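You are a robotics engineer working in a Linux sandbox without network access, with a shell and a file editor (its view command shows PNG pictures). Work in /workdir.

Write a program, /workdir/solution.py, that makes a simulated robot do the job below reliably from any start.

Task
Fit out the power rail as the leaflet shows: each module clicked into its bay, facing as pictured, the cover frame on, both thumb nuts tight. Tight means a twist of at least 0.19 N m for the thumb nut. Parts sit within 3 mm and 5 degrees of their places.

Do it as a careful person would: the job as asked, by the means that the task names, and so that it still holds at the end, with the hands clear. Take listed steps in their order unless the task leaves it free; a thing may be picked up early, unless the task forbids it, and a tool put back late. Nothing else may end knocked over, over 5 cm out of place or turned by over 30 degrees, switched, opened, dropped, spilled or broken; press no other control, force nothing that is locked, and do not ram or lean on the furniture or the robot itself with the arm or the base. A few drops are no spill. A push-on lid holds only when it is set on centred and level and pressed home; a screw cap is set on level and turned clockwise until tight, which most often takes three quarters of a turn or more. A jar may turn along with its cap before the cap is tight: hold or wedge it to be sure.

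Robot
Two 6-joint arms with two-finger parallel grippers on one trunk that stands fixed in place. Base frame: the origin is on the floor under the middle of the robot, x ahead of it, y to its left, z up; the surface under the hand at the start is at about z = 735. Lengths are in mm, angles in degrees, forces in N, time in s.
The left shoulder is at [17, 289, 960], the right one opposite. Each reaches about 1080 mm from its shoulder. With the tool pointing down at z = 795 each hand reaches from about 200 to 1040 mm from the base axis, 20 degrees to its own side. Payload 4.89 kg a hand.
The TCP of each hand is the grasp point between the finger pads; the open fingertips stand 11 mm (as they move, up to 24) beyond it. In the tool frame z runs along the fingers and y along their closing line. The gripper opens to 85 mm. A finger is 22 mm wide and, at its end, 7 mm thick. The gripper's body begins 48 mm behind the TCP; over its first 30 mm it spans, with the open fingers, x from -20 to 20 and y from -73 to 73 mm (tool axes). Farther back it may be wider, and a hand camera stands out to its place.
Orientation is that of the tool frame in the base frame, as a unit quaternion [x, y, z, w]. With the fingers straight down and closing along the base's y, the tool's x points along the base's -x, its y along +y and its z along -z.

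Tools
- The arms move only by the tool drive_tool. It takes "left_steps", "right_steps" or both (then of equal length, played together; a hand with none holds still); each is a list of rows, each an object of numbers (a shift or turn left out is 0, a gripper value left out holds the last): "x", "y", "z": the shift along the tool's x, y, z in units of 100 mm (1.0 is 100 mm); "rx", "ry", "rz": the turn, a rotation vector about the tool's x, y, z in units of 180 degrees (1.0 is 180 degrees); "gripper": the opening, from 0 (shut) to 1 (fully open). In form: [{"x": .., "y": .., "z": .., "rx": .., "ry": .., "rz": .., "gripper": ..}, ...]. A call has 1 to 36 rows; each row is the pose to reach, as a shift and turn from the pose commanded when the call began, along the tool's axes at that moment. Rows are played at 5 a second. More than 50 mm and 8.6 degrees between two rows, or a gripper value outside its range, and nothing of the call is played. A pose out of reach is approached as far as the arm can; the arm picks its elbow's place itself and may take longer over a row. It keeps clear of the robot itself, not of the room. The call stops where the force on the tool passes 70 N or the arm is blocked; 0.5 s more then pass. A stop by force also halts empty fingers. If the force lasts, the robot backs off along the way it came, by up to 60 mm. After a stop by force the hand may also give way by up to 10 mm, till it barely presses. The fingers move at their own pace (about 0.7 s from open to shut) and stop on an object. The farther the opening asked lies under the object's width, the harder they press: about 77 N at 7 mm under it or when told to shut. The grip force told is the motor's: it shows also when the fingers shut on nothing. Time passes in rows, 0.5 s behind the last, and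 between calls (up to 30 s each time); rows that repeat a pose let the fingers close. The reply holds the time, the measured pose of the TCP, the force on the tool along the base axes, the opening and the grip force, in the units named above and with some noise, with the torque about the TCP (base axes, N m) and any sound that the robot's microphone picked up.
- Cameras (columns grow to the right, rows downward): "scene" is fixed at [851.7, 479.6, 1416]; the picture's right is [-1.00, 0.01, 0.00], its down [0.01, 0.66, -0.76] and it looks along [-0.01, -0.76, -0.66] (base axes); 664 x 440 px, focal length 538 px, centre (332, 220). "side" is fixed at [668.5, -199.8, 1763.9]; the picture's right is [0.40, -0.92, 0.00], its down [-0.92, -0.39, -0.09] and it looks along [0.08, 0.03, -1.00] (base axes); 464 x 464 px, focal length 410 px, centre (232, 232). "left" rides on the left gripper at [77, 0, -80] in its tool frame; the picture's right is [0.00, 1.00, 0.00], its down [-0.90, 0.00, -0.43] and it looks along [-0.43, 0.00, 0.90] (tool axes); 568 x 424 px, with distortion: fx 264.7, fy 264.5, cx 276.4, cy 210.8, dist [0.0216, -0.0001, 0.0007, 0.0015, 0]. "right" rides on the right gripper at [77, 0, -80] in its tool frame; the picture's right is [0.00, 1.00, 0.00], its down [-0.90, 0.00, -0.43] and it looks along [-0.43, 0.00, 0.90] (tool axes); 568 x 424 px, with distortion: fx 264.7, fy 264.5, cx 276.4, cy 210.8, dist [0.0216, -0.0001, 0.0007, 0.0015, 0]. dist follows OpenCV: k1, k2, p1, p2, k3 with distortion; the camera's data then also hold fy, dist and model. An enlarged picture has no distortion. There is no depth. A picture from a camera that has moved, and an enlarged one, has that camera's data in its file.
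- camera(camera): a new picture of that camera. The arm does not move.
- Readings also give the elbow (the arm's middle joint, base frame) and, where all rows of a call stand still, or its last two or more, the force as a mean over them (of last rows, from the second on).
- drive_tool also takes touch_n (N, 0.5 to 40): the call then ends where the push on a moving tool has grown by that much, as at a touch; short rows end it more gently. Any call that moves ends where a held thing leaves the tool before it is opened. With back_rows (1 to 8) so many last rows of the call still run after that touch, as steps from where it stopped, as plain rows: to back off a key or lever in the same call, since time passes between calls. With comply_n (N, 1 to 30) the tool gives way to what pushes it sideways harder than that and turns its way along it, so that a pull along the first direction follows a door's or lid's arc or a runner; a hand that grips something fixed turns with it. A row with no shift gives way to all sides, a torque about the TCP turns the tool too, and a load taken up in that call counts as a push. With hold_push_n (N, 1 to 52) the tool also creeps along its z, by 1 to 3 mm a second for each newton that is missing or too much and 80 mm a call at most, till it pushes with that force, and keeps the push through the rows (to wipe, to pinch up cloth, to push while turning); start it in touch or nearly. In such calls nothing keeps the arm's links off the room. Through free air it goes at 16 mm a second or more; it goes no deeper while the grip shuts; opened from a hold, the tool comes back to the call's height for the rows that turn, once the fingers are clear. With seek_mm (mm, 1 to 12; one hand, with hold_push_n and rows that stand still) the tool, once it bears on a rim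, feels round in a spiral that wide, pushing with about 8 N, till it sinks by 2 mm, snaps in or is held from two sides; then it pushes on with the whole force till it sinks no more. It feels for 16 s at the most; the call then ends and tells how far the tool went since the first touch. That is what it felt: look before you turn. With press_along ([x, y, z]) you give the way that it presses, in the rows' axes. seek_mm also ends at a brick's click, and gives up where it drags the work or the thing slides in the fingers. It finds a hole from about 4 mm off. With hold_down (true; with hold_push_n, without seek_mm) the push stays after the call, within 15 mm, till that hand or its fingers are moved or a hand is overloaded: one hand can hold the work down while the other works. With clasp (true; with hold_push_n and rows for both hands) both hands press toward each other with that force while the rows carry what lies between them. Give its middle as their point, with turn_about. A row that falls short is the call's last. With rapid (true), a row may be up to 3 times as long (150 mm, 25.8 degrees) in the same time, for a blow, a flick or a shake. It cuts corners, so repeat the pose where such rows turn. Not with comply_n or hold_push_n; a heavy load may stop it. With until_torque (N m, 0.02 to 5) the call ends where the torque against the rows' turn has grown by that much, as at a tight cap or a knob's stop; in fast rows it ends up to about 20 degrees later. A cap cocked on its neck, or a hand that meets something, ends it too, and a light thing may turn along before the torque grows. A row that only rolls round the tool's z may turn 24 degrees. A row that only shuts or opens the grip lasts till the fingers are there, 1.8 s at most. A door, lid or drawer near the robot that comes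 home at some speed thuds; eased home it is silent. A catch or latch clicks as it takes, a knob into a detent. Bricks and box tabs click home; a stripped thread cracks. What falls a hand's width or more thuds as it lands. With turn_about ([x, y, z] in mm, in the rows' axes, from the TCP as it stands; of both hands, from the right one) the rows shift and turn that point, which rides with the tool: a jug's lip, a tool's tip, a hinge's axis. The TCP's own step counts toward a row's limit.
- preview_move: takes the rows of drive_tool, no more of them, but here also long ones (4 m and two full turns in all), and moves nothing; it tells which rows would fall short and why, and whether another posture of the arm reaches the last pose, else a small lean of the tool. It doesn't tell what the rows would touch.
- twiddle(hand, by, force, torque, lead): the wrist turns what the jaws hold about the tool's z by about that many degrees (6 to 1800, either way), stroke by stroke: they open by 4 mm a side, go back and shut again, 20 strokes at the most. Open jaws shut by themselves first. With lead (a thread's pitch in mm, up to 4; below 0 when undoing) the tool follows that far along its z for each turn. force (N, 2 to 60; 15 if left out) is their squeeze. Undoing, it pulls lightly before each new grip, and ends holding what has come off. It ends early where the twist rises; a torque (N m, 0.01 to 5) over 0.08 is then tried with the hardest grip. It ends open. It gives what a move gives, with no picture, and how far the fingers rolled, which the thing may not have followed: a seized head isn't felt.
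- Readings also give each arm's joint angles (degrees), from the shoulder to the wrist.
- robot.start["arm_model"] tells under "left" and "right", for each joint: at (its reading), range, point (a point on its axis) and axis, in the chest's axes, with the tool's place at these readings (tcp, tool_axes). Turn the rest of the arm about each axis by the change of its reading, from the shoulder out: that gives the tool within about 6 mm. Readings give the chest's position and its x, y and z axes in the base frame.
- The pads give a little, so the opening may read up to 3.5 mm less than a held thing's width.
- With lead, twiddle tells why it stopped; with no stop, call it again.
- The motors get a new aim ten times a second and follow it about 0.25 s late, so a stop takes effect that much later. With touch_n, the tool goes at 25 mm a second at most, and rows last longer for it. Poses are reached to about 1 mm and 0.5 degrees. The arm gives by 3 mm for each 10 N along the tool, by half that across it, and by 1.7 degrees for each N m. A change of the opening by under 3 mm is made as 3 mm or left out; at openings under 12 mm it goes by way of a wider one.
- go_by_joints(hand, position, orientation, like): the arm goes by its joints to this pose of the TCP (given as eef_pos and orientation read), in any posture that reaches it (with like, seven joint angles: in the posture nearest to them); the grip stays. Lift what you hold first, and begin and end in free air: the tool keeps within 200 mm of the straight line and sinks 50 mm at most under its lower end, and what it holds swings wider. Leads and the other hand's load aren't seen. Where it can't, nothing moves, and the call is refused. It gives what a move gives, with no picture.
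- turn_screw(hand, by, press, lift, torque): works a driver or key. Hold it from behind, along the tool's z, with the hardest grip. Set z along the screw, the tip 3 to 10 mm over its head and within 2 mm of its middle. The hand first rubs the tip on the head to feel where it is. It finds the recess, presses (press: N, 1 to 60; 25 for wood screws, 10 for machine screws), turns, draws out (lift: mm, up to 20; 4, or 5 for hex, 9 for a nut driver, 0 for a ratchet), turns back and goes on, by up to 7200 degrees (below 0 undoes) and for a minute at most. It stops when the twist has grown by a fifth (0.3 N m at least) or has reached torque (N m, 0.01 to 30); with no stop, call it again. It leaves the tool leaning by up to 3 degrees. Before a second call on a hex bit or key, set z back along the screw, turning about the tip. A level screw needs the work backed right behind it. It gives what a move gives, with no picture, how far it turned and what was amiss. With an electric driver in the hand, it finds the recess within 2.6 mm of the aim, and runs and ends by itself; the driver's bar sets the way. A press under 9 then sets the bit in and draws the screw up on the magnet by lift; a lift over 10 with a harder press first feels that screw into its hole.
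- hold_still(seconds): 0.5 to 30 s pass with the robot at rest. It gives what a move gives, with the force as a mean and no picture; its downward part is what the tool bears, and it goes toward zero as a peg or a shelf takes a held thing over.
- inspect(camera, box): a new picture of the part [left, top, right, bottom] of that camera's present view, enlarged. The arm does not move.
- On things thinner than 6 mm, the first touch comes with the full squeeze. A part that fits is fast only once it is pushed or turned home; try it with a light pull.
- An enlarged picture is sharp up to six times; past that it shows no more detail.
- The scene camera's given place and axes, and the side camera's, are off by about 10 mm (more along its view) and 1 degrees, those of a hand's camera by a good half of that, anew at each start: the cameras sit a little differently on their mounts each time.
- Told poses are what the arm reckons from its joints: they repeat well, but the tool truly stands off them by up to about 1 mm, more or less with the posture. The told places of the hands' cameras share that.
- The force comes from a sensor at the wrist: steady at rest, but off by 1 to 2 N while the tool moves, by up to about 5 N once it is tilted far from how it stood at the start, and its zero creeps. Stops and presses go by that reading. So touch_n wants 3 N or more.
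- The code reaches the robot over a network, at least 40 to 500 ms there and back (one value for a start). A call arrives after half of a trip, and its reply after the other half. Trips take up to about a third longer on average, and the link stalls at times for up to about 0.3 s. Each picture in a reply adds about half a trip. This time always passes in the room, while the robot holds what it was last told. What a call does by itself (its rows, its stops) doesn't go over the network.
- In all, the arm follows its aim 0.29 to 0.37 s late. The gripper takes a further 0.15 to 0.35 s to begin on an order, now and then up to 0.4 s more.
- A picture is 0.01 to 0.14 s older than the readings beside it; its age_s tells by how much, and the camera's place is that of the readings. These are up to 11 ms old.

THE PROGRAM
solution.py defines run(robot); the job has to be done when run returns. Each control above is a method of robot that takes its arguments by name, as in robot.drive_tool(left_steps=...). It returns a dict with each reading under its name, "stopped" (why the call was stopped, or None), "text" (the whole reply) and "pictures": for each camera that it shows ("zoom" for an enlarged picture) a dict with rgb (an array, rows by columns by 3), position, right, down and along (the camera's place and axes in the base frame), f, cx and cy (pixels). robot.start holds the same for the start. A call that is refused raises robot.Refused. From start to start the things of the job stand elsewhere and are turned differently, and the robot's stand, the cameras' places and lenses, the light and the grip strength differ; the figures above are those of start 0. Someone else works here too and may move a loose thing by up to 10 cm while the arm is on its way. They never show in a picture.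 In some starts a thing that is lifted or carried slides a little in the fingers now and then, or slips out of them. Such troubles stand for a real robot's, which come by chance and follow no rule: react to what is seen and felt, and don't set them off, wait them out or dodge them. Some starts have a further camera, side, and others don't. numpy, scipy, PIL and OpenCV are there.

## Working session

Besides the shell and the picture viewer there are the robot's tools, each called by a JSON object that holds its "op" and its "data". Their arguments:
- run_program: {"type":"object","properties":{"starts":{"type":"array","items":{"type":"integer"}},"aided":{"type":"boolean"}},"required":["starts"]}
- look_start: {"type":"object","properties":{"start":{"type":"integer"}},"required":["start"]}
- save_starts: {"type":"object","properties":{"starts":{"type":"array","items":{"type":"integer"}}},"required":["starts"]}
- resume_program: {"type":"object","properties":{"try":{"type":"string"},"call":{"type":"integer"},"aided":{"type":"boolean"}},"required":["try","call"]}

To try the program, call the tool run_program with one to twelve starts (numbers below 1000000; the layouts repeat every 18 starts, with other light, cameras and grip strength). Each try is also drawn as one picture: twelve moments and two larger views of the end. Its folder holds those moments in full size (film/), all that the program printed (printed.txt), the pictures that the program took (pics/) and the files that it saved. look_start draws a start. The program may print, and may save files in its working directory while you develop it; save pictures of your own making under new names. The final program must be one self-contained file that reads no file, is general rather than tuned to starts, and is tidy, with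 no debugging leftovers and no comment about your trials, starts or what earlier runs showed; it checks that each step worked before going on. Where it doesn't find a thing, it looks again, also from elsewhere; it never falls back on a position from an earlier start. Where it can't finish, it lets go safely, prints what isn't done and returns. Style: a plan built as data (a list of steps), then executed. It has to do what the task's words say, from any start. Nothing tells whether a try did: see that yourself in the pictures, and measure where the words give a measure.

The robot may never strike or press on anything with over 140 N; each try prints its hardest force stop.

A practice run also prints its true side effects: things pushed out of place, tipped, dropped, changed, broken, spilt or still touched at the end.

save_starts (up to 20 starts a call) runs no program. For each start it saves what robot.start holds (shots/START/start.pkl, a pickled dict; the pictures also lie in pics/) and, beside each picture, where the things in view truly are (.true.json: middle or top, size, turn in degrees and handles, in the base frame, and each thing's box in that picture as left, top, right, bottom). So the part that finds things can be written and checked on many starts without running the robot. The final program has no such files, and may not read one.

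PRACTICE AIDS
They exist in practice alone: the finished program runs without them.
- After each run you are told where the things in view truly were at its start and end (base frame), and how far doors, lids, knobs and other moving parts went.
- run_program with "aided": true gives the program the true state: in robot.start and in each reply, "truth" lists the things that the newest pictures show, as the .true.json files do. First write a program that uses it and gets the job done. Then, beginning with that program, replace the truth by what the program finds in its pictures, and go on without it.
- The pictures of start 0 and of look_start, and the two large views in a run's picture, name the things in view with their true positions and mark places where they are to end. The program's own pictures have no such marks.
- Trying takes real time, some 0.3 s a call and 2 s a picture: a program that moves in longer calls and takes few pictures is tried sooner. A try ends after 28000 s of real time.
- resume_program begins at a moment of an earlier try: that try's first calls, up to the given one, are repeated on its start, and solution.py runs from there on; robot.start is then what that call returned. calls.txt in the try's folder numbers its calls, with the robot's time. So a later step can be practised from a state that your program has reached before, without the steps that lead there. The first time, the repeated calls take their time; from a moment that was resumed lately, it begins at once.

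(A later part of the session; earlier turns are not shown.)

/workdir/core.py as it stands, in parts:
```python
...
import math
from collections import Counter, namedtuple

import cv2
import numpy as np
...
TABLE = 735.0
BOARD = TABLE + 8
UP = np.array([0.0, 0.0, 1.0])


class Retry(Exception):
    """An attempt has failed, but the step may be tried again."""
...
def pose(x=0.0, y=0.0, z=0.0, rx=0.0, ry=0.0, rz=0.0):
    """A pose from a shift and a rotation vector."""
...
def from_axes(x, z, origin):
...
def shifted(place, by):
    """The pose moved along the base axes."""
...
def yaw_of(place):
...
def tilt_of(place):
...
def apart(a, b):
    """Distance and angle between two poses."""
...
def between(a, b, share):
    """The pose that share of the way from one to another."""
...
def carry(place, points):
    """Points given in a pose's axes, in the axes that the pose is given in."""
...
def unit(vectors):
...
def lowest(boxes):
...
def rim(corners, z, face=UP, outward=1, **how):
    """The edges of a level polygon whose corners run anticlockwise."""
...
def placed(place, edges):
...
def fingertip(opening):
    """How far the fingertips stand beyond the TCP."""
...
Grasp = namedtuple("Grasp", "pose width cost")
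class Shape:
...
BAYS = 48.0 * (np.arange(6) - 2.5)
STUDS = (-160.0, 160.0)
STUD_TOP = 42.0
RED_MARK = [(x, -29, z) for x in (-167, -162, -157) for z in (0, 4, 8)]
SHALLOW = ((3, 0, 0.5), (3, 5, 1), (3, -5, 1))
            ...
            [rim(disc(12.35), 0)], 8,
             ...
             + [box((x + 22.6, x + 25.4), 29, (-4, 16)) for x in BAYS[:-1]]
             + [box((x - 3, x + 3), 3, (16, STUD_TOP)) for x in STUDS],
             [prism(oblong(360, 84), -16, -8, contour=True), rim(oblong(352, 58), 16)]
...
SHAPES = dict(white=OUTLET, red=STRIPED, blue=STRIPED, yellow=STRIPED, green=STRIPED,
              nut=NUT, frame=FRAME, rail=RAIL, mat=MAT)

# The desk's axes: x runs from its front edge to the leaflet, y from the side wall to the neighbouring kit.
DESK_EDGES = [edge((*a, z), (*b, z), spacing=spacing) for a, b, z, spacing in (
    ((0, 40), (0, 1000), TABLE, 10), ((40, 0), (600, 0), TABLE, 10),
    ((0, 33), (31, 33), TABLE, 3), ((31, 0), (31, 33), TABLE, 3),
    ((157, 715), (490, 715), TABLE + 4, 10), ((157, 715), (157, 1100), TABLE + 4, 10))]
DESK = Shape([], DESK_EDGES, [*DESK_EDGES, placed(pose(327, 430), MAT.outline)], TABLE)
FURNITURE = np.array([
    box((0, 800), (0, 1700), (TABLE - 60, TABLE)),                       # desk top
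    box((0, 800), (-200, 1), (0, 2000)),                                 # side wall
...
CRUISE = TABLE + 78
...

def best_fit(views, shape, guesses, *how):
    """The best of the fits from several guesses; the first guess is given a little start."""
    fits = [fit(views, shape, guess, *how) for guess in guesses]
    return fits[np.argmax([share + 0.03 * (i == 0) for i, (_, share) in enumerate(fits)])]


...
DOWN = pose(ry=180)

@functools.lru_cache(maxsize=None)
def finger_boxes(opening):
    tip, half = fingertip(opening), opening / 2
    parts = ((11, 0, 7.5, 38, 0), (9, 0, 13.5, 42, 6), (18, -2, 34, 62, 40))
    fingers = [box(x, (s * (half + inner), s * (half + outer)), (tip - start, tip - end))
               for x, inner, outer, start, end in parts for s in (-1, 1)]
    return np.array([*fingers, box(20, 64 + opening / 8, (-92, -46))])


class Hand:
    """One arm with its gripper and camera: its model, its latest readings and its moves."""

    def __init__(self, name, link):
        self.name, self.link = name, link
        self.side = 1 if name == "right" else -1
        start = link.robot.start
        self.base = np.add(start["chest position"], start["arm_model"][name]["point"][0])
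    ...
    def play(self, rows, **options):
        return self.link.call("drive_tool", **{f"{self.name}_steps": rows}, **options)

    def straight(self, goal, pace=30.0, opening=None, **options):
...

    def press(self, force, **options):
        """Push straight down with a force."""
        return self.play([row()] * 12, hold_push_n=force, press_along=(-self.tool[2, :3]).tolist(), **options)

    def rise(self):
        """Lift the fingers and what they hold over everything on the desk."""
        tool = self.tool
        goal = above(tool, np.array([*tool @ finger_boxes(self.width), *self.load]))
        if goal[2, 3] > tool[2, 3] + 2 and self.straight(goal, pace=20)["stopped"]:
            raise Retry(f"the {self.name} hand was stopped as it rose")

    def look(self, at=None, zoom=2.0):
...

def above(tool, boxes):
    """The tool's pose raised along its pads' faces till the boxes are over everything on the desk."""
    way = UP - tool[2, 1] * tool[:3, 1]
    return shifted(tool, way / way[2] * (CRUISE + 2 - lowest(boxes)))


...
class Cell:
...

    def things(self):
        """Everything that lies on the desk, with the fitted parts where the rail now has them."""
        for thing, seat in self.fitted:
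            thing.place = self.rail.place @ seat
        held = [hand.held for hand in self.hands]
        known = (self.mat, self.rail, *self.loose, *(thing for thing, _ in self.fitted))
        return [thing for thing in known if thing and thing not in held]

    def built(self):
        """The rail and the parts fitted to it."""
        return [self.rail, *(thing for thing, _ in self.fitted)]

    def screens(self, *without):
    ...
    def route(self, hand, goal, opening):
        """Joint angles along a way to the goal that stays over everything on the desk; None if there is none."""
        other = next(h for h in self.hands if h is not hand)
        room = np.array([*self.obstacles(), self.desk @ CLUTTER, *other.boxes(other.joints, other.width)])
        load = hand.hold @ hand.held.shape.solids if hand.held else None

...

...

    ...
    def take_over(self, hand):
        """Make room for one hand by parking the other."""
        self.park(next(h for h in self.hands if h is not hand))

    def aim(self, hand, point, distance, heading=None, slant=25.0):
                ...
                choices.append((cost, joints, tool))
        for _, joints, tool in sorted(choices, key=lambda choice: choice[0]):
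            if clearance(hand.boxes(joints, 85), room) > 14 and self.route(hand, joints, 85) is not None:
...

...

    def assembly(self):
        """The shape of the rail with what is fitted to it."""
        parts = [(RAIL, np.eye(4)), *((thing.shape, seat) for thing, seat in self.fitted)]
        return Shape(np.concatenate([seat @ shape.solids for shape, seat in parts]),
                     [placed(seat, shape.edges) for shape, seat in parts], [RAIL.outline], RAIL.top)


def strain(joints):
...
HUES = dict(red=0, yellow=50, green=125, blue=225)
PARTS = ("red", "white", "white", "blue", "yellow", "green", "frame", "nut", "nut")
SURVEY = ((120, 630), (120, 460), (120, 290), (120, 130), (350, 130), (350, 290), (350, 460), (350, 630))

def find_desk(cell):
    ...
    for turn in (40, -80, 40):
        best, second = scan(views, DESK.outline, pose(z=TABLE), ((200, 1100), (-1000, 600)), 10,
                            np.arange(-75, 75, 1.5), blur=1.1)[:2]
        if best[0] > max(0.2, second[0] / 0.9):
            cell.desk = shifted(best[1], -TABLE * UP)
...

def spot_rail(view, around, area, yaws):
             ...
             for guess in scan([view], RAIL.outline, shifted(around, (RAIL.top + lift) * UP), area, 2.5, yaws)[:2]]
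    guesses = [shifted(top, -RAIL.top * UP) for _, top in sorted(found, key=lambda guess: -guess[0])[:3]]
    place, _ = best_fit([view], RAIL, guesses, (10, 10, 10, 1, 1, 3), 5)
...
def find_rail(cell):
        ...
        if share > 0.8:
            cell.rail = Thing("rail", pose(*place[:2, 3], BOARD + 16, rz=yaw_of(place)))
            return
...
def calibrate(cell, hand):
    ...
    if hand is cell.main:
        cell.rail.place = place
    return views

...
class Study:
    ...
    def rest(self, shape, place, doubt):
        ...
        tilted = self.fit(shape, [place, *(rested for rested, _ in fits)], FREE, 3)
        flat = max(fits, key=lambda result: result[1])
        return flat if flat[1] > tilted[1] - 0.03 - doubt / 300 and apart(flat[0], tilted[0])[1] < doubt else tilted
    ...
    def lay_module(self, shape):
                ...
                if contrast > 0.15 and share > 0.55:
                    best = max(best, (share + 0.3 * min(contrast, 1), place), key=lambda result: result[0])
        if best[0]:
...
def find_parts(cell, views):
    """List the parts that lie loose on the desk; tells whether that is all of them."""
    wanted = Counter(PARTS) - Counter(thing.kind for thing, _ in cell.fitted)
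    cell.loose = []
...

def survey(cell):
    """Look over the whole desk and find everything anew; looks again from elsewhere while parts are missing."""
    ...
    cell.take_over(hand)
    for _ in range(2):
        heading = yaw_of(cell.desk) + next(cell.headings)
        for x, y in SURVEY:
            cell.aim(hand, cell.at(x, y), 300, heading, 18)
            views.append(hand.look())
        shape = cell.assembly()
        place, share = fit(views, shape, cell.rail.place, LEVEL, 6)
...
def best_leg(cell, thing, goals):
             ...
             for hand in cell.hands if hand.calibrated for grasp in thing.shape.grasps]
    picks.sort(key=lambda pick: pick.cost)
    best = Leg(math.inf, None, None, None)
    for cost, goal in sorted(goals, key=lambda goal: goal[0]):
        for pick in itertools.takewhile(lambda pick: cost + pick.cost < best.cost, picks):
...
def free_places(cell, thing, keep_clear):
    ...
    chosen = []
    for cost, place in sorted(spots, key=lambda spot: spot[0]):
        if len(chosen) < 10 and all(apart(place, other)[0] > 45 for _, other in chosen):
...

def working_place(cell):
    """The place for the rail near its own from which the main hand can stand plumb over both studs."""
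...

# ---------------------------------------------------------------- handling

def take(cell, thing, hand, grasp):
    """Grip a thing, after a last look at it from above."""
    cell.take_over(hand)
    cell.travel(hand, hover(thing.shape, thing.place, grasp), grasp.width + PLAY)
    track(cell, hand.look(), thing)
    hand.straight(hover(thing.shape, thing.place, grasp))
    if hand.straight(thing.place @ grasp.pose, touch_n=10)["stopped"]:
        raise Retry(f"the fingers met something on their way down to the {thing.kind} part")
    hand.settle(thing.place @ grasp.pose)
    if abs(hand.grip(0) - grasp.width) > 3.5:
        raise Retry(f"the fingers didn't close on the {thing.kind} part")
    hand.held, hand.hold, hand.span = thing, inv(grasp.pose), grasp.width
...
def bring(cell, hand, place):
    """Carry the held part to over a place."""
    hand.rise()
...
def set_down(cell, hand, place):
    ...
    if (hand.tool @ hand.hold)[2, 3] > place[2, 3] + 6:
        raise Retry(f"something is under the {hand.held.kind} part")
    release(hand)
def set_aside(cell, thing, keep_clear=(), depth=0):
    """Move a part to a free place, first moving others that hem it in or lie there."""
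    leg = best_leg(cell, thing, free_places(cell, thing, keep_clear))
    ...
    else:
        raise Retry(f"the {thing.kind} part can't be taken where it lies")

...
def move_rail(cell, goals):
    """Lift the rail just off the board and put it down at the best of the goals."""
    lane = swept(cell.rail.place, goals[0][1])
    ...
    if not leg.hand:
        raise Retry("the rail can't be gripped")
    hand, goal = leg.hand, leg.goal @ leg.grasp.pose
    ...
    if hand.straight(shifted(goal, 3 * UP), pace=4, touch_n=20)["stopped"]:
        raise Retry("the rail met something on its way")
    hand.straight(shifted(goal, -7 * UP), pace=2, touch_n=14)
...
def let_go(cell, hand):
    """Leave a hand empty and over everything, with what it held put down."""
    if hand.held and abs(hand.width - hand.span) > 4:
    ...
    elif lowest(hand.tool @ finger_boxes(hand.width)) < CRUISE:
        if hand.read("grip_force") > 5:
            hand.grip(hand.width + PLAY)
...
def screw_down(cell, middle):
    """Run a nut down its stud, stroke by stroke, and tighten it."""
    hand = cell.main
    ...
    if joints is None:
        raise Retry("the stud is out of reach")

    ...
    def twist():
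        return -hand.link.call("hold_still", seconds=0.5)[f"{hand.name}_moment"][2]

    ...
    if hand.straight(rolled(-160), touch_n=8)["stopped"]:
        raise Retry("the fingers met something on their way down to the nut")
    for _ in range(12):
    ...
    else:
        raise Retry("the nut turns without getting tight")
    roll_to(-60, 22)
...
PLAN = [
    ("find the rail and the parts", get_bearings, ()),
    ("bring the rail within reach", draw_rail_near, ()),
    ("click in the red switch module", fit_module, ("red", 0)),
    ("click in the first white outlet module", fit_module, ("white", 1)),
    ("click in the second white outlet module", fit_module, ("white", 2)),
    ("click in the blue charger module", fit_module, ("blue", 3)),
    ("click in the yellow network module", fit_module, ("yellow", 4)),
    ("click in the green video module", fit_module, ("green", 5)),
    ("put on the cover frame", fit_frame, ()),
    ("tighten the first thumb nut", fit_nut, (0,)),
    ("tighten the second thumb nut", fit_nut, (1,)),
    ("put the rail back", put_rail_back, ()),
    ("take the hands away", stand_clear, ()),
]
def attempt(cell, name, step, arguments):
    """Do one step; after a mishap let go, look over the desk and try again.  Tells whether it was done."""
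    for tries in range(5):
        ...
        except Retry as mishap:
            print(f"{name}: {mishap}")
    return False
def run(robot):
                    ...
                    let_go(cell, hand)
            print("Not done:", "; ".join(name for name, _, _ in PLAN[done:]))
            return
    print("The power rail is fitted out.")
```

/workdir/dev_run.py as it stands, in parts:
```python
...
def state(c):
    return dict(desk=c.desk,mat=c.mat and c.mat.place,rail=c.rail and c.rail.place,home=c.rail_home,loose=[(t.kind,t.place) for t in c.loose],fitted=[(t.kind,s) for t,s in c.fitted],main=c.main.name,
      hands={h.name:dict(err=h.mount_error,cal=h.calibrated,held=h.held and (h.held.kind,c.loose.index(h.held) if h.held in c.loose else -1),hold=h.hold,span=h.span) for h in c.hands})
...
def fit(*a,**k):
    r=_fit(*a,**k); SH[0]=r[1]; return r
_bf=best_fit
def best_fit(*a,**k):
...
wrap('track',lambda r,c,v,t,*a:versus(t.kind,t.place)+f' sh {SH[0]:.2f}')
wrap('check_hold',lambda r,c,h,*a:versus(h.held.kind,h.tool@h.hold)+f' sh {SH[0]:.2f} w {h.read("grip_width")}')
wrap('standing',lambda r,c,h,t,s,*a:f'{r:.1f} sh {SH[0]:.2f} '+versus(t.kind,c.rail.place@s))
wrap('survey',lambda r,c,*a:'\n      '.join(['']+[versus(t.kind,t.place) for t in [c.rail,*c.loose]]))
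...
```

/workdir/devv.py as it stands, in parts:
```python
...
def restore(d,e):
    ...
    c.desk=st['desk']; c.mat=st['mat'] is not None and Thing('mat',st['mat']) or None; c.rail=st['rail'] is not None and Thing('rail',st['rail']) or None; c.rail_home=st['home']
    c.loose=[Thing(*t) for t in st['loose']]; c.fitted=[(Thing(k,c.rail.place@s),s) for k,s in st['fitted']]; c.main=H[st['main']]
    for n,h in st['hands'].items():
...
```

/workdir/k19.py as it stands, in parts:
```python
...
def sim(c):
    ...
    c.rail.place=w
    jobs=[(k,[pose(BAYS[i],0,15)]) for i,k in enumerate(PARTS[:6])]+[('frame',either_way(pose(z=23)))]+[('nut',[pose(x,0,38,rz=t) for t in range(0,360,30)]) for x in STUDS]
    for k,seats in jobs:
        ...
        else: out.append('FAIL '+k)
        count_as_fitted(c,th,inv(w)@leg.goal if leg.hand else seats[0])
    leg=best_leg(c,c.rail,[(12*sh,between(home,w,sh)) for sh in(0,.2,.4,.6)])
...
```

View /workdir/v/a.png

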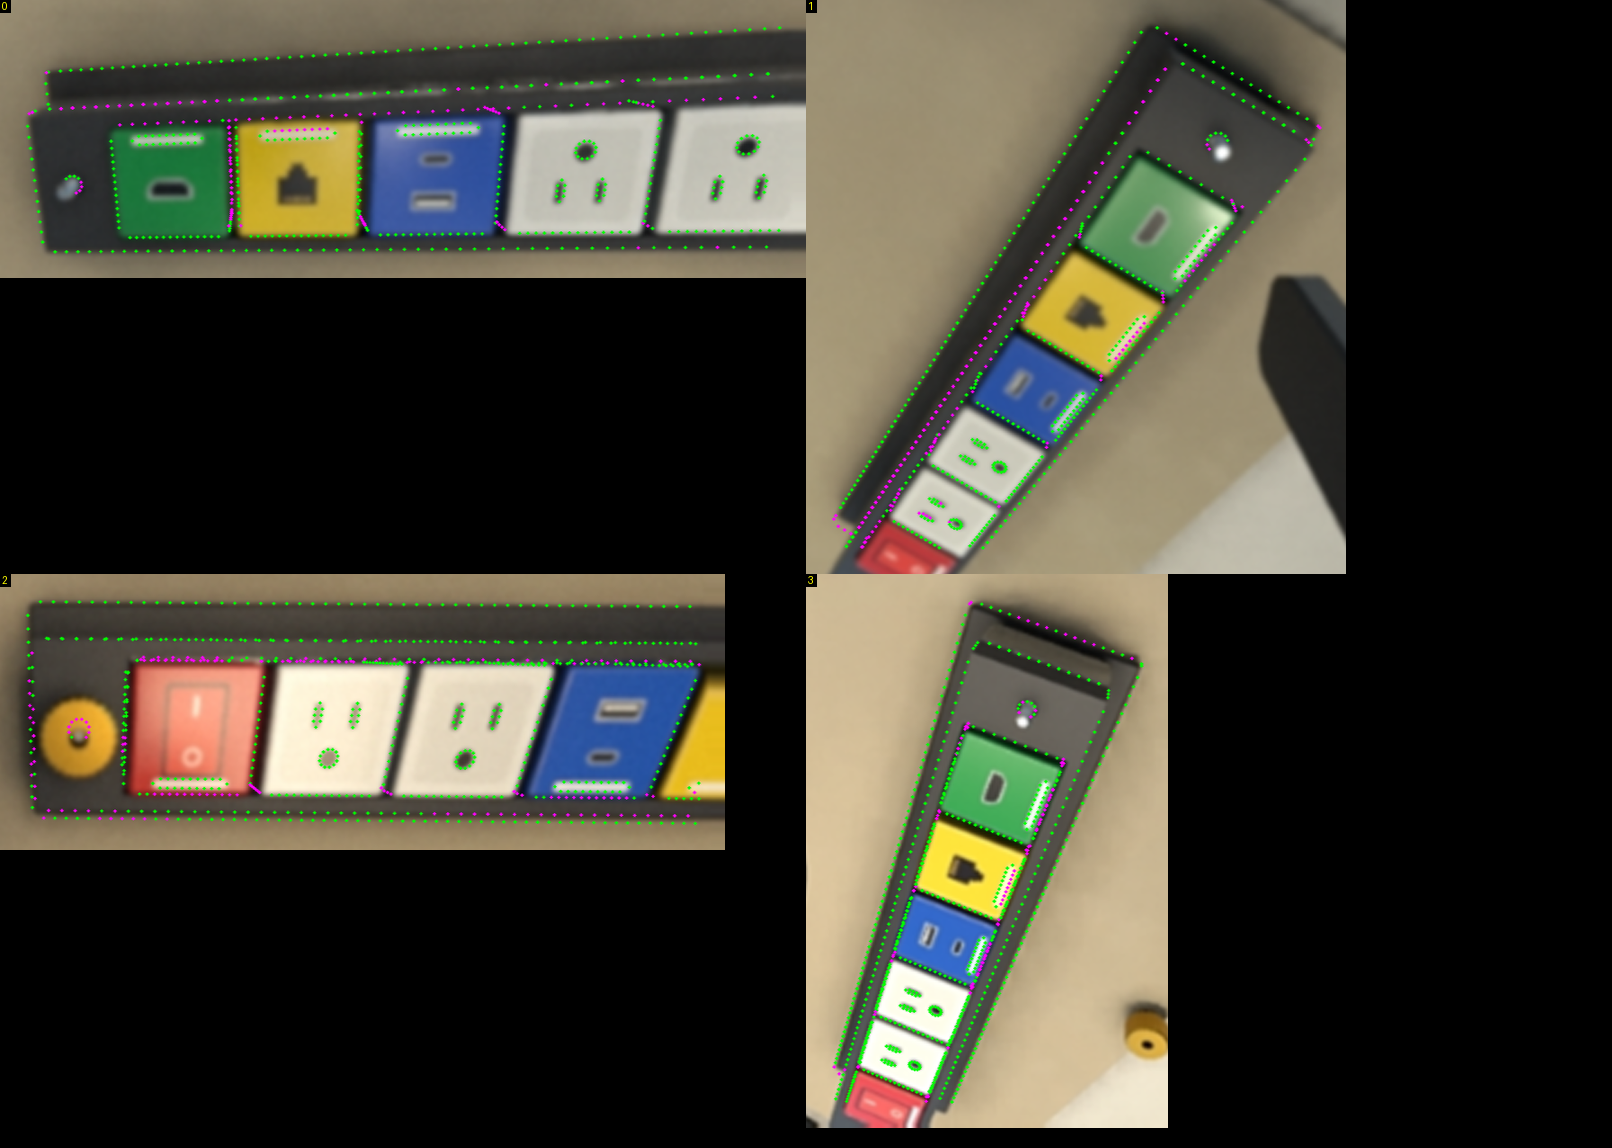

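```bash
cd /workdir && cat > k32.py <<'E'
from devv import *
import re,sys
def chk(view,shape,tool,hold):
    place=tool@hold
    up=unit(UP-tool[2,1]*tool[:3,1]); pads=from_axes(np.cross(tool[:3,1],up),up,carry(tool,(0,0,14)))
    fits=[fit([view],shape,shifted(place,-s*up),(.3,.1,2,.1,.3,.1),2.5,(),pads) for s in (0,4,8,12)]
    k=np.argmax([sh+0.1*(i==0) for i,(_,sh) in enumerate(fits)])
    return fits[k],[f[1] for f in fits],place
for run in sys.argv[1:]:
    d=loadrun(run); lines=open(f'runs/{run}/dev.txt').read().split('\n')
    hold=None; fresh=False
    for l in lines:
        m=re.match(r'\[(\d+) \d+s\] (take|check_hold) (\w+)',l)
        if not m or m.group(3)=='RETRY': continue
        if m.group(2)=='take': fresh=True; continue
        n=int(m.group(1)); e=[e for e in d['log'] if e['n']==n][-1]; c,v=restore(d,e); h=v.hand; tool=h.tool
        if fresh: hold=h.hold; fresh=False; k=0
        k+=1
        if k>2: continue
        (P,sh),shs,nom=chk(v,h.held.shape,tool,hold)
        t=truth_of(e,h.held.kind,P[:3,3]); mv=norm((P-nom)[:3,3])
        e0=(nom[:3,3]-t['centre']); e1=(P[:3,3]-t['centre'])
        if mv>1.5: hold=inv(tool)@P
        if sh<0.8 or mv>1.2 or abs(e0).max()>1.5:
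            print(run[4:],n,h.held.kind,k,'lean',round(180-tilt_of(tool)),np.round(shs,2),f'mv {mv:.1f}','nom err',e0.round(1),'fit err',e1.round(1),'tilt',round(tilt_of(nom)),t['tilt'])
E
python3 k32.py 010_start0 010_start4 010_start5 > /tmp/a.txt & python3 k32.py 010_start8 010_start15 010_start16 > /tmp/b.txt; wait; cat /tmp/a.txt /tmp/b.txt; grep -c "\] take " runs/010*/dev.txt
```

```text
start0 482 frame 1 lean 15 [0.94 0.47 0.27 0.26] mv 0.4 nom err [ 1.5 -0.3 -0.7] fit err [ 1.5 -0.2 -0.2] tilt 0 0
start4 228 yellow 2 lean 1 [0.95 0.94 0.52 0.34] mv 3.2 nom err [ 0.4 -0.2  2.9] fit err [ 0.5 -0.1 -0.3] tilt 1 2
start4 279 green 1 lean 0 [0.99 0.99 0.29 0.26] mv 1.5 nom err [-0.3 -0.4 -1.4] fit err [ 0.1 -0.5  0.1] tilt 0 0
start5 156 red 1 lean 0 [0.99 0.98 0.47 0.47] mv 1.6 nom err [-0.1  0.1  0.7] fit err [-0.   0.3 -0.9] tilt 0 0
start5 186 white 1 lean 0 [0.93 0.91 0.38 0.4 ] mv 2.0 nom err [0.3 1.2 1.4] fit err [ 0.4  1.3 -0.6] tilt 0 0
start5 487 nut 2 lean 2 [0.89 0.08 0.28 0.14] mv 2.3 nom err [-0.3  0.2 -1.7] fit err [-0.3  0.3  0.6] tilt 2 2
start5 586 nut 1 lean 0 [0.79 0.21 0.23 0.15] mv 1.0 nom err [0.2 0.1 0.4] fit err [0.1 0.2 1.4] tilt 0 0
start8 279 blue 2 lean 1 [0.91 0.91 0.34 0.37] mv 1.2 nom err [0.2 0.8 0.9] fit err [ 0.2  0.7 -0.3] tilt 1 0
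start8 341 green 1 lean 1 [0.96 0.99 0.41 0.34] mv 0.3 nom err [-0.2  1.5 -0.5] fit err [-0.3  1.3 -0.3] tilt 1 0
start8 374 frame 1 lean 37 [0.96 0.95 0.94 0.23] mv 1.0 nom err [-1.9  0.   1.6] fit err [-1.  -0.   1.4] tilt 0 0
start8 377 frame 2 lean 37 [1.   0.99 0.99 0.33] mv 1.2 nom err [1.8 0.1 1.5] fit err [1.  0.1 2.3] tilt 1 0
start8 395 frame 1 lean 0 [0.96 0.96 0.96 0.18] mv 0.5 nom err [-1.  -0.3  1.8] fit err [-0.8 -0.2  1.4] tilt 0 0
start8 567 nut 1 lean 0 [0.9  0.18 0.21 0.16] mv 1.2 nom err [0.1 0.1 0.2] fit err [0.1 0.1 1.4] tilt 0 0
start8 626 nut 1 lean 0 [0.92 0.08 0.21 0.15] mv 1.4 nom err [-0.3  0.2 -1.1] fit err [-0.2  0.2  0.3] tilt 0 0
start15 56 red 1 lean 0 [0.99 1.   1.   1.  ] mv 5.2 nom err [ 0.1 -0.4  4.9] fit err [ 0.1 -0.4 -0.3] tilt 0 1
start15 212 yellow 2 lean 3 [0.38 0.88 0.88 0.87] mv 7.1 nom err [-0.5  1.1  6.6] fit err [-0.3  0.9 -0.5] tilt 3 1
start16 324 blue 1 lean 0 [0.72 0.67 0.46 0.43] mv 0.1 nom err [-0.7 -0.3  0.4] fit err [-0.8 -0.2  0.5] tilt 90 90
start16 381 blue 1 lean 30 [0.73 0.51 0.44 0.46] mv 0.1 nom err [-0.4  0.3  0.6] fit err [-0.4  0.3  0.5] tilt 90 90
start16 383 blue 2 lean 62 [0.55 0.62 0.22 0.08] mv 0.2 nom err [-0.4  1.1 -0.1] fit err [-0.3  1.  -0.3] tilt 2 2
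start16 403 blue 2 lean 1 [0.91 0.95 0.95 0.28] mv 2.2 nom err [-0.3  0.1  3.1] fit err [-0.2 -0.   0.9] tilt 1 1
start16 509 green 1 lean 37 [0.77 0.8  0.98 0.62] mv 4.9 nom err [-0.7 -0.8  1.6] fit err [-1.1 -0.3 -3.3] tilt 0 0
start16 511 green 2 lean 34 [0.97 0.98 0.7  0.7 ] mv 0.1 nom err [-0.8  0.9 -3.7] fit err [-0.7  0.9 -3.5] tilt 3 3
start16 562 frame 2 lean 14 [0.48 0.42 0.34 0.33] mv 1.8 nom err [-1.   0.5  8.9] fit err [-1.1  0.5  7.1] tilt 1 3
start16 600 frame 2 lean 0 [0.91 0.89 0.41 0.46] mv 1.3 nom err [-0.3  0.3  4.1] fit err [-0.3  0.5  2.8] tilt 0 2
runs/010_start0/dev.txt:16
runs/010_start15/dev.txt:10
runs/010_start16/dev.txt:18
runs/010_start4/dev.txt:13
runs/010_start5/dev.txt:18
runs/010_start8/dev.txt:18
```

```bash
cd /workdir && cp -r src src_010 && python3 - <<'E'
def sub(p,a,b,n=1):
    s=open(p).read(); assert s.count(a)>=1,(p,a); open(p,'w').write(s.replace(a,b) if n==0 else s.replace(a,b,n))
# shapes: seats
sub('src/b_shapes.py','''              nut=NUT, frame=FRAME, rail=RAIL, mat=MAT)
''','''              nut=NUT, frame=FRAME, rail=RAIL, mat=MAT)

# A part's place on the rail, and in how many turns it fits there.  The heights count from that place: where the part
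# first meets a rim, where it is surely past it, and where it counts as put in.  The force takes it past the rim.
Seat = namedtuple("Seat", "kind pose turns rim past home force")
SEATS = ([Seat(kind, pose(x, 0, 15), 1, 22, 16, 2.5, 20)
          for kind, x in zip(("red", "white", "white", "blue", "yellow", "green"), BAYS)]
         + [Seat("frame", pose(z=23), 2, 26, 12, 3, 12)]
         + [Seat("nut", pose(x, 0, 38), 12, 12, 9, 9, 9) for x in STUDS])
''')
sub('src/b_shapes.py','STUD_TOP = 42.0\n','')
sub('src/b_shapes.py','(16, STUD_TOP)','(16, 42)')
# arm
sub('src/d_arm.py','''        return self.link.call("drive_tool", **{f"{self.name}_steps": rows}, **options)
''','''        reply = self.link.call("drive_tool", **{f"{self.name}_steps": rows}, **options)
        if self.held and "left the tool" in str(reply["stopped"]):
            raise Retry(f"the {self.held.kind} part has slipped in the fingers")
        return reply
''')
sub('src/d_arm.py','''        """Push straight down with a force."""
        return self.play([row()] * 12, hold_push_n=force, press_along=(-self.tool[2, :3]).tolist(), **options)
''','''        """Push straight down with a force, then ease off so that the arm is no longer sprung."""
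        down = (-self.tool[2, :3]).tolist()
        self.play([row()] * 12, hold_push_n=force, press_along=down, **options)
        self.play([row()] * 7, hold_push_n=4, press_along=down)
''')
sub('src/d_arm.py','''        tool = self.tool
        goal = above(tool, np.array([*tool @ finger_boxes(self.width), *self.load]))
        if goal[2, 3] > tool[2, 3] + 2 and self.straight(goal, pace=20)["stopped"]:
            raise Retry(f"the {self.name} hand was stopped as it rose")
''','''        for _ in range(2):
            tool = self.tool
            goal = above(tool, np.array([*tool @ finger_boxes(self.width), *self.load]))
            if goal[2, 3] > tool[2, 3] + 3 and self.straight(goal, pace=20)["stopped"]:
                raise Retry(f"the {self.name} hand was stopped as it rose")
''')
# cell
sub('src/e_cell.py','''        for thing, seat in self.fitted:
            thing.place = self.rail.place @ seat
        held = [hand.held for hand in self.hands]
        known = (self.mat, self.rail, *self.loose, *(thing for thing, _ in self.fitted))
        return [thing for thing in known if thing and thing not in held]

    def built(self):
        """The rail and the parts fitted to it."""
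        return [self.rail, *(thing for thing, _ in self.fitted)]
''','''        for thing, seat in zip(self.fitted, SEATS):
            thing.place = self.rail.place @ seat.pose
        held = [hand.held for hand in self.hands]
        return [thing for thing in (self.mat, *self.loose, *self.built()) if thing and thing not in held]

    def built(self):
        """The rail and the parts fitted to it."""
        return [self.rail, *self.fitted]
''')
sub('src/e_cell.py','''    def assembly(self):
        """The shape of the rail with what is fitted to it."""
        parts = [(RAIL, np.eye(4)), *((thing.shape, seat) for thing, seat in self.fitted)]
        return Shape(np.concatenate([seat @ shape.solids for shape, seat in parts]),
                     [placed(seat, shape.edges) for shape, seat in parts], [RAIL.outline], RAIL.top)

''','')
sub('src/b_shapes.py','''
# The desk's axes''','''

@functools.lru_cache(maxsize=None)
def assembly(count):
    """The shape of the rail with so many parts fitted to it."""
    parts = [(RAIL, np.eye(4)), *((SHAPES[seat.kind], seat.pose) for seat in SEATS[:count])]
    return Shape(np.concatenate([place @ shape.solids for shape, place in parts]),
                 [placed(place, shape.edges) for shape, place in parts], [RAIL.outline], RAIL.top)


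def on_board(place):
    """The rail's pose set level on the board."""
    return pose(*place[:2, 3], BOARD + 16, rz=yaw_of(place))


# The desk's axes''')
# find
f='src/f_find.py'
sub(f,'PARTS = ("red", "white", "white", "blue", "yellow", "green", "frame", "nut", "nut")\n','')
sub(f,'Thing("rail", pose(*place[:2, 3], BOARD + 16, rz=yaw_of(place)))','Thing("rail", on_board(place))')
sub(f,'        cell.rail.place = place\n    return views','        cell.rail.place = on_board(place)\n    return views')
sub(f,'Counter(PARTS) - Counter(thing.kind for thing, _ in cell.fitted)','Counter(seat.kind for seat in SEATS[len(cell.fitted):])')
s=open(f).read(); i=s.index('def survey(cell):'); s=s[:i]+'''def sighting(cell, views, number):
    """Where the pictures show a part in or just over its seat, in that seat's axes; None if they don't."""
    kind, place = SEATS[number].kind, cell.rail.place @ SEATS[number].pose
    study = Study(cell, views, SHAPES[kind], place, *cell.loose, *cell.fitted[number:])
    guesses = [shifted(place, lift * UP) for lift in (0, 4, 8)]
    seen, share = study.fit(SHAPES[kind], guesses, (0.7, 0.7, 5, 0.2, 0.2, 0.5), 3)
    if share < 0.5:
        return None
    if kind == "frame":
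        bare, covered = (fit(views, assembly(count), cell.rail.place, LEVEL, 3)[1] for count in (number, number + 1))
        agrees = covered > bare
    else:
        agrees = study.is_brass(seen) if kind == "nut" else study.colour(seen) == kind
    return inv(place) @ seen if agrees else None


def note_next_seat(cell, views):
    """Count the next part as fitted if the pictures show it in its seat."""
    number = len(cell.fitted)
    seen = sighting(cell, views, number) if number < len(SEATS) else None
    if seen is not None and seen[2, 3] < SEATS[number].home:
        cell.fitted.append(Thing(SEATS[number].kind, cell.rail.place @ SEATS[number].pose))


def survey(cell):
    """Look over the whole desk and find everything anew; looks again from elsewhere while parts are missing."""
    hand, views = cell.main, []
    cell.take_over(hand)
    for _ in range(2):
        heading = yaw_of(cell.desk) + next(cell.headings)
        for x, y in SURVEY:
            cell.aim(hand, cell.at(x, y), 300, heading, 18)
            views.append(hand.look())
        shape = assembly(len(cell.fitted))
        place, share = fit(views, shape, cell.rail.place, LEVEL, 6)
        if share < 0.75:
            yaws = yaw_of(inv(cell.desk) @ place) + np.arange(-45, 45, 1.5)
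            place, share = max((place, share), spot(cell, views, shape, (BOARD + 32,), yaws, ()), key=second)
        if share < 0.55:
            continue
        cell.rail.place, rail = on_board(place), place @ shape.solids
        cell.desk = fit(views, DESK, cell.desk, (20, 20, 0.01, 0.01, 0.01, 2), 20, rail)[0]
        cell.mat = Thing("mat", spot(cell, views, MAT, (BOARD,), np.arange(-12, 12.1), rail)[0])
        note_next_seat(cell, views)
        if find_parts(cell, views):
            break
    if share < 0.55:
        raise Retry("the rail is not in sight")
    return views


def examine(cell, thing):
    """Take a loose part's pose from close looks at two sides or more; tells whether it is plain how it faces."""
    hand, views = cell.nearest(thing), []
    cell.take_over(hand)
    toward = math.degrees(math.atan2(*(thing.middle - hand.base)[1::-1]))
    for heading in (-60, 60, 180, 0):
        if thing.kind == "frame":
            cell.aim(hand, carry(thing.place, (110 * (-1) ** len(views), 0, 0)), 230, toward + heading)
            views.append(hand.look())
        else:
            cell.aim(hand, thing.middle, 200, toward + heading, 30)
            views.append(hand.look(thing.middle))
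        if len(views) > 1:
            place, share, plain = Study(cell, views, thing.shape, thing.place, thing).lay(thing.kind)
            if share < 0.55:
                raise Retry(f"the {thing.kind} part is no longer where it was")
            thing.place = place
            if plain and share > 0.75:
                break
    return plain


def track(cell, view, thing):
    """Correct the pose of something on the desk by one picture."""
    shape, own = (assembly(len(cell.fitted)), cell.built()) if thing is cell.rail else (thing.shape, [thing])
    others = [*cell.screens(*own), *view.hand.load]
    place, share = fit([view], shape, thing.place, (10, 10, 0.3, 0.3, 0.3, 5), 5, others)
    if share < 0.53:
        raise Retry(f"the {thing.kind} part is no longer where it was")
    thing.place = on_board(place) if thing is cell.rail else place


def look_at_rail(cell):
    cell.take_over(cell.main)
    cell.aim(cell.main, cell.rail.middle, 260, yaw_of(cell.desk))
    view = cell.main.look()
    track(cell, view, cell.rail)
    return view
'''
s=s.replace('key=lambda result: result[1]','key=second').replace('key=lambda result: result[0]','key=first').replace('key=lambda guess: -guess[0]','key=first, reverse=True')
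s=s.replace('''        best, second = scan(views, DESK.outline, pose(z=TABLE), ((200, 1100), (-1000, 600)), 10,
                            np.arange(-75, 75, 1.5), blur=1.1)[:2]
        if best[0] > max(0.2, second[0] / 0.9):''','''        best, rival = scan(views, DESK.outline, pose(z=TABLE), ((200, 1100), (-1000, 600)), 10,
                           np.arange(-75, 75, 1.5), blur=1.1)[:2]
        if best[0] > max(0.2, rival[0] / 0.9):''')
open(f,'w').write(s)
sub('src/a_geom.py','from collections import Counter, namedtuple\n','from collections import Counter, namedtuple\nfrom operator import itemgetter\n')
sub('src/a_geom.py','UP = np.array([0.0, 0.0, 1.0])\n','UP = np.array([0.0, 0.0, 1.0])\nfirst, second = itemgetter(0), itemgetter(1)\n')
sub('src/e_cell.py','key=lambda choice: choice[0]','key=first')
g='src/g_plan.py'
for a in ('key=lambda goal: goal[0]','key=lambda spot: spot[0]','key=lambda choice: choice[0]','key=lambda pick: pick.cost'): sub(g,a,'key=first')
s=open(g).read(); i=s.index('def working_place(cell):'); s=s[:i]+'''def stud_strain(cell, place):
    """What it costs the main hand to stand plumb over both studs of a rail at that place."""
    postures = [cell.main.solve(pose(*carry(place, (stud, 0, 90))) @ DOWN) for stud in STUDS]
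    return math.inf if any(joints is None for joints in postures) else sum(map(strain, postures))


def working_place(cell):
    """The place for the rail near its own from which the main hand can work on all of it."""
    choices = []
    for x, y, turn in itertools.product(range(-110, 1, 5), range(-60, 61, 15), range(-12, 13, 3)):
        place = shifted(cell.rail.place @ pose(rz=turn), cell.desk[:3, :3] @ (x, y, 0))
        cost = stud_strain(cell, place)
        if cost < 1.25 and support(cell, RAIL, place) == BOARD:
            crowd = in_the_way(cell, swept(cell.rail.place, place), None)
            cost += math.hypot(x, y) / 25 + abs(turn) / 10
            choices.append((cost + sum(12 if thing.kind == "frame" else 1.5 for thing in crowd), place))
    if not choices:
        raise Retry("the rail can't be brought within reach")
    return min(choices, key=first)[1]
'''
open(g,'w').write(s)
E
cat > src/h_job.py <<'E'


# ---------------------------------------------------------------- handling

def take(cell, thing, hand, grasp):
    """Grip a thing, after a last look at it from above."""
    cell.take_over(hand)
    cell.travel(hand, hover(thing.shape, thing.place, grasp), grasp.width + PLAY)
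    track(cell, hand.look(), thing)
    hand.straight(hover(thing.shape, thing.place, grasp))
    if hand.straight(thing.place @ grasp.pose, touch_n=10)["stopped"]:
        raise Retry(f"the fingers met something on their way down to the {thing.kind} part")
    hand.settle(thing.place @ grasp.pose)
    if abs(hand.grip(0) - grasp.width) > 3.5:
        raise Retry(f"the fingers didn't close on the {thing.kind} part")
    hand.held, hand.hold, hand.span = thing, inv(grasp.pose), grasp.width


def release(hand):
    thing, hand.held = hand.held, None
    thing.place = hand.tool @ hand.hold
    hand.grip(hand.span + PLAY)
    hand.rise()


def check_hold(hand):
    """See whether the held part has slid down between the fingers, and how far; gives the picture."""
    tool, view = hand.tool, hand.look()
    place, up = tool @ hand.hold, along_pads(tool)
    pads = from_axes(np.cross(tool[:3, 1], up), up, carry(tool, (0, 0, 14)))
    guesses = [shifted(place, -slide * up) for slide in (0, 4, 8, 12)]
    seen, share = best_fit([view], hand.held.shape, guesses, (0.3, 0.1, 2, 0.1, 0.3, 0.1), 2.5, (), pads, start=0.1)
    if share < 0.35 or not hand.is_gripping():
        raise Retry(f"the {hand.held.kind} part isn't in the fingers as it should be")
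    if share > 0.6 and apart(seen, place)[0] > 2:
        hand.hold = inv(tool) @ seen
    return view


def over(hand, place):
    """Where the tool waits with the held part over a place."""
    return hover(hand.held.shape, place, Grasp(inv(hand.hold), hand.span, 0))


def bring(cell, hand, place):
    """Carry the held part to over a place."""
    hand.rise()
    check_hold(hand)
    cell.travel(hand, over(hand, place))


def set_down(cell, hand, place):
    bring(cell, hand, place)
    check_hold(hand)
    hand.straight(over(hand, place))
    hand.straight(shifted(place, -7 * UP) @ inv(hand.hold), pace=4, touch_n=4)
    if (hand.tool @ hand.hold)[2, 3] > place[2, 3] + 13:
        raise Retry(f"something is under the {hand.held.kind} part")
    release(hand)


def set_aside(cell, thing, keep_clear=(), depth=0):
    """Move a part to a free place, first moving others that hem it in or lie there."""
    leg = best_leg(cell, thing, free_places(cell, thing, keep_clear))
    if leg.hand:
        zone = footprint(thing.shape, leg.goal, 20)
        crowd = in_the_way(cell, zone, thing)
    else:
        zone = footprint(thing.shape, thing.place, 70)
        crowd = sorted(in_the_way(cell, zone, thing), key=lambda other: norm(other.middle - thing.middle))
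    if leg.hand and not crowd:
        take(cell, thing, leg.hand, leg.grasp)
        set_down(cell, leg.hand, leg.goal)
    elif crowd and depth < 2:
        examine(cell, crowd[0])
        set_aside(cell, crowd[0], [*keep_clear, *zone], depth + 1)
    else:
        raise Retry(f"the {thing.kind} part can't be taken where it lies")


def fetch(cell, seat):
    """Bring a part over its seat, by way of a free place if one grip won't do.

    Gives the hand that holds it, and its pose in the rail's axes once it is in."""
    if stud_strain(cell, cell.rail.place) > 2.5:
        draw_rail_near(cell)
    goals = [(0, cell.rail.place @ seat.pose @ pose(rz=360 * i / seat.turns)) for i in range(seat.turns)]
    parts = [thing for thing in cell.loose if thing.kind == seat.kind]
    if not parts:
        raise Retry(f"no {seat.kind} part is in sight")
    thing = min(parts, key=lambda part: apart(part.place, goals[0][1])[0])
    for tolerated in (3, 5, 7, 9, 12, 12):
        if examine(cell, thing):
            leg = best_leg(cell, thing, goals)
            if leg.cost < tolerated:
                take(cell, thing, leg.hand, leg.grasp)
                bring(cell, leg.hand, leg.goal)
                return leg.hand, inv(cell.rail.place) @ leg.goal
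        set_aside(cell, thing)
    raise Retry(f"no grip on the {seat.kind} part suits its seat")


def lower_in(cell, seat):
    """Fetch a part and lower it past its seat's rim, feeling for the opening if need be; gives the hand."""
    hand, seated = fetch(cell, seat)
    for reach in (2.5, 3.5, 5):
        track(cell, check_hold(hand), cell.rail)
        place = cell.rail.place @ seated
        goal = place @ inv(hand.hold)
        close = shifted(goal, (seat.rim + 5) * UP)
        hand.straight(shifted(goal, (CRUISE + 2 - lowest(place @ hand.held.shape.solids)) * UP))
        if not hand.straight(close, touch_n=6)["stopped"]:
            hand.settle(close, 0.15)
            hand.straight(shifted(goal, -1.5 * UP), pace=2.5, touch_n=4)
        for options in ({}, {"seek_mm": reach}):
            hand.press(seat.force, **options)
            if hand.tool[2, 3] - goal[2, 3] < seat.past:
                return hand
        hand.rise()
    raise Retry(f"the {seat.kind} part won't go into its place")


def leave_in_seat(cell, hand, look):
    """Let go of a part in its seat, and see that it sits there."""
    thing, number = hand.held, len(cell.fitted)
    release(hand)
    cell.loose.remove(thing)
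    note_next_seat(cell, [look()])
    if len(cell.fitted) == number:
        raise Retry(f"the {thing.kind} part isn't seen down in its place")


def screw_down(cell, number):
    """Run a nut down its stud, stroke by stroke, and tighten it."""
    hand, head = cell.main, 25
    middle = (cell.rail.place @ SEATS[number].pose)[:3, 3] + (fingertip(head) - 0.5) * UP

    def at_stroke_start():
        joints = hand.solve(pose(*middle) @ DOWN)
        if joints is None:
            raise Retry("the stud is out of reach")
        return hand.links([*joints[:5], -hand.side * STROKE / 2])[-1]

    def see_nut():
        seen = sighting(cell, [hand.look()], number)
        if seen is None:
            cell.fitted.pop()
            raise Retry("the nut isn't seen on its stud")
        return seen

    def feel_middle():
        """The fingers draw the tool to the nut's middle along their closing line."""
        across = hand.tool[:2, 1]
        middle[:2] += across * (across @ (hand.tool[:2, 3] - middle[:2]))

    def go_back():
        hand.grip(head + PLAY)
        hand.roll(-STROKE / 2 - hand.side * hand.joints[5], 22)
        hand.settle(at_stroke_start())

    cell.take_over(hand)
    cell.travel(hand, shifted(at_stroke_start(), 25 * UP), head + PLAY)
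    middle[:2] += (cell.rail.place[:3, :3] @ see_nut()[:3, 3])[:2]
    hand.straight(shifted(at_stroke_start(), 25 * UP))
    if hand.straight(at_stroke_start(), touch_n=8)["stopped"]:
        raise Retry("the fingers met something on their way down to the nut")
    hand.settle(at_stroke_start())
    for _ in range(16):
        hand.grip(head - 1.5)
        feel_middle()
        stop = hand.roll(STROKE, 11, PITCH, until_torque=0.1)["stopped"]
        if not stop:
            feel_middle()
        go_back()
        if "torque" in str(stop):
            if tighten(hand):
                break
            go_back()
    else:
        raise Retry("the nut turns without getting tight")
    hand.grip(head + PLAY)
    hand.rise()
    if see_nut()[2, 3] > 2.5:
        raise Retry("the nut is tight but not down on the frame")


def tighten(hand):
    """Turn a nut on in small steps with the hardest grip; tells whether its twist came up to the mark."""
    hand.grip(0)
    slack = hand.read("moment")[2]
    for _ in range(25):
        hand.roll(3, 3)
        if hand.read("moment")[2] - slack > TIGHT:
            return True
    return False


def move_rail(cell, goals):
    """Lift the rail just off the board and put it down at the best of the goals."""
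    lane = swept(cell.rail.place, goals[0][1])
    for thing in in_the_way(cell, lane, None):
        examine(cell, thing)
        set_aside(cell, thing, lane)
    leg = best_leg(cell, cell.rail, goals)
    if not leg.hand:
        raise Retry("the rail can't be gripped")
    hand, goal = leg.hand, leg.goal @ leg.grasp.pose
    take(cell, cell.rail, hand, leg.grasp)
    lifted = shifted(hand.tool, 3 * UP)
    hand.straight(shifted(lifted, 5 * UP), pace=3)
    hand.settle(lifted, 1)
    if hand.straight(shifted(goal, 3 * UP), pace=4, touch_n=20)["stopped"]:
        raise Retry("the rail met something on its way")
    hand.straight(shifted(goal, -7 * UP), pace=2, touch_n=14)
    release(hand)
    cell.rail.place = on_board(cell.rail.place)
    look_at_rail(cell)


def let_go(cell, hand):
    """Leave a hand empty and over everything, with what it held put down."""
    cell.link.call("hold_still", seconds=1)
    if hand.held and hand.held is not cell.rail and hand.is_gripping():
        with contextlib.suppress(Retry):
            hand.rise()
            grasp, room = Grasp(inv(hand.hold), hand.span, 0), cell.obstacles()
            for _, place in sorted(free_places(cell, hand.held, ()), key=first):
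                if effort(hand, hand.held.shape, place, grasp, room) < math.inf:
                    cell.travel(hand, over(hand, place))
                    break
    if hand.held and hand.is_gripping():
        hand.straight(shifted(hand.tool, (TABLE - 5 - lowest(hand.load)) * UP), pace=4, touch_n=5)
        release(hand)
    if hand.held is cell.rail is not None:
        cell.rail.place = on_board(hand.tool @ hand.hold)
    hand.held = None
    if hand.read("grip_force") > 5:
        hand.grip(hand.width + PLAY)
    hand.rise()


# ---------------------------------------------------------------- the steps

def get_bearings(cell):
    find_desk(cell)
    cell.take_over(cell.main)
    find_rail(cell)
    views = calibrate(cell, cell.main)
    face_rail(cell, views + survey(cell))
    cell.rail_home = cell.rail.place
    with contextlib.suppress(Retry):
        spare = cell.other(cell.main)
        cell.take_over(spare)
        calibrate(cell, spare)


def draw_rail_near(cell):
    place = working_place(cell)
    if max(apart(place, cell.rail.place)) > 1:
        move_rail(cell, [(0, place)])


def fit_module(cell, number):
    if len(cell.fitted) == number:
        clicks = cell.link.clicks
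        hand = lower_in(cell, SEATS[number])
        hand.press(52)
        if cell.link.clicks == clicks:
            release(hand)
            raise Retry("no click was heard")
        leave_in_seat(cell, hand, hand.look)


def fit_frame(cell, number):
    if len(cell.fitted) == number:
        leave_in_seat(cell, lower_in(cell, SEATS[number]), lambda: look_at_rail(cell))


def fit_nut(cell, number):
    if len(cell.fitted) == number:
        hand = lower_in(cell, SEATS[number])
        leave_in_seat(cell, hand, hand.look)
    screw_down(cell, number)


def put_rail_back(cell):
    if apart(cell.rail.place, cell.rail_home)[0] > 15:
        move_rail(cell, [(12 * share, between(cell.rail_home, cell.rail.place, share)) for share in (0, 0.2, 0.4, 0.6)])


def stand_clear(cell):
    for hand in cell.hands:
        cell.park(hand)


PLAN = [
    ("find the rail and the parts", get_bearings),
    ("bring the rail within reach", draw_rail_near),
    ("click in the red switch module", fit_module, 0),
    ("click in the first white outlet module", fit_module, 1),
    ("click in the second white outlet module", fit_module, 2),
    ("click in the blue charger module", fit_module, 3),
    ("click in the yellow network module", fit_module, 4),
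    ("click in the green video module", fit_module, 5),
    ("put on the cover frame", fit_frame, 6),
    ("tighten the first thumb nut", fit_nut, 7),
    ("tighten the second thumb nut", fit_nut, 8),
    ("put the rail back", put_rail_back),
    ("take the hands away", stand_clear),
]


def attempt(cell, name, step, *arguments):
    """Do one step; after a mishap let go, look over the desk and try again.  Tells whether it was done."""
    for tries in range(8):
        try:
            if tries:
                for hand in cell.hands:
                    let_go(cell, hand)
                if cell.rail_home is not None:
                    survey(cell)
            step(cell, *arguments)
            return True
        except Retry as mishap:
            print(f"{name}: {mishap}")
    return False


def run(robot):
    cell = Cell(robot)
    for done, step in enumerate(PLAN):
        if not attempt(cell, *step):
            for hand in cell.hands:
                with contextlib.suppress(Retry):
                    let_go(cell, hand)
            print("Not done:", "; ".join(map(first, PLAN[done:])))
            return
    print("The power rail is fitted out.")
E
python3 - <<'E'
def sub(p,a,b,n=1):
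    s=open(p).read(); assert s.count(a)>=1,(p,a); open(p,'w').write(s.replace(a,b) if n==0 else s.replace(a,b,n))
import os; os.chdir('/workdir')
sub('src/b_shapes.py','STUDS = (-160.0, 160.0)\n','STUDS = (-160.0, 160.0)\nPITCH = 1.0\n')
sub('src/h_job.py','''handling

def take''','''handling

STROKE = 270  # how far the wrist turns a nut at a time
TIGHT = 0.28  # N m: safely over the 0.19 that is asked


def take''')
d='src/d_arm.py'
sub(d,'''    def press(self, force''','''    def is_gripping(self):
        return abs(self.width - self.span) <= 4

    def roll(self, angle, pace, lead=0.0, **options):
        """Turn about the tool's z, `pace` degrees a row, and follow a thread's lead."""
        angles = np.linspace(0, angle, math.ceil(abs(angle) / pace) + 1)[1:]
        return self.play([row((0, 0, lead * a / 360), (0, 0, a)) for a in (*angles, angle)], **options)

    def press(self, force''')
sub(d,'''def above(tool, boxes):
    """The tool's pose raised along its pads' faces till the boxes are over everything on the desk."""
    way = UP - tool[2, 1] * tool[:3, 1]
''','''def along_pads(tool):
    """The steepest way up along the faces of the finger pads."""
    return unit(UP - tool[2, 1] * tool[:3, 1])


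def above(tool, boxes):
    """The tool's pose raised along its pads' faces till the boxes are over everything on the desk."""
    way = along_pads(tool)
''')
c='src/c_vision.py'
sub(c,'def best_fit(views, shape, guesses, *how):','def best_fit(views, shape, guesses, *how, start=0.03):')
sub(c,'share + 0.03 * (i == 0)','share + start * (i == 0)')
e='src/e_cell.py'
sub(e,'        other = next(h for h in self.hands if h is not hand)\n','        other = self.other(hand)\n')
sub(e,'self.park(next(h for h in self.hands if h is not hand))','self.park(self.other(hand))')
sub(e,'''    def things(self):''','''    def other(self, hand):
        return self.hands[hand is self.hands[0]]

    def things(self):''')
# dev adaptations
sub('dev_run.py',"fitted=[(t.kind,s) for t,s in c.fitted]","fitted=[(t.kind,s.pose) for t,s in zip(c.fitted,SEATS)]")
sub('dev_run.py',"wrap('check_hold',lambda r,c,h,*a:","wrap('check_hold',lambda r,h,*a:")
sub('dev_run.py',"wrap('standing',lambda r,c,h,t,s,*a:f'{r:.1f} sh {SH[0]:.2f} '+versus(t.kind,c.rail.place@s))","wrap('sighting',lambda r,c,v,n:f'{None if r is None else r[:3,3].round(1)} sh {BS[0]:.2f} '+versus(SEATS[n].kind,c.rail.place@SEATS[n].pose@(np.eye(4) if r is None else r)))\nwrap('tighten',lambda r,h:f'{r} M {h.read(\"moment\")}')")
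sub('dev_run.py',"SH[0]=r[1]; return r\nwrap","SH[0]=BS[0]=r[1]; return r\nBS=[0]\nwrap")
sub('devv.py',"c.fitted=[(Thing(k,c.rail.place@s),s) for k,s in st['fitted']]","c.fitted=[Thing(k,c.rail.place@s) for k,s in st['fitted']]")
sub('k19.py',"enumerate(PARTS[:6])","enumerate(s.kind for s in SEATS[:6])")
sub('k19.py',"count_as_fitted(c,th,inv(w)@leg.goal if leg.hand else seats[0])","c.loose.remove(th); c.fitted.append(th)")
E
./build.sh; python3 -c "import core"; python3 -m pyflakes core.py 2>/dev/null; awk 'length>120{print FILENAME": "FNR}' src/*
```

```text
src/g_plan.py: 100
```

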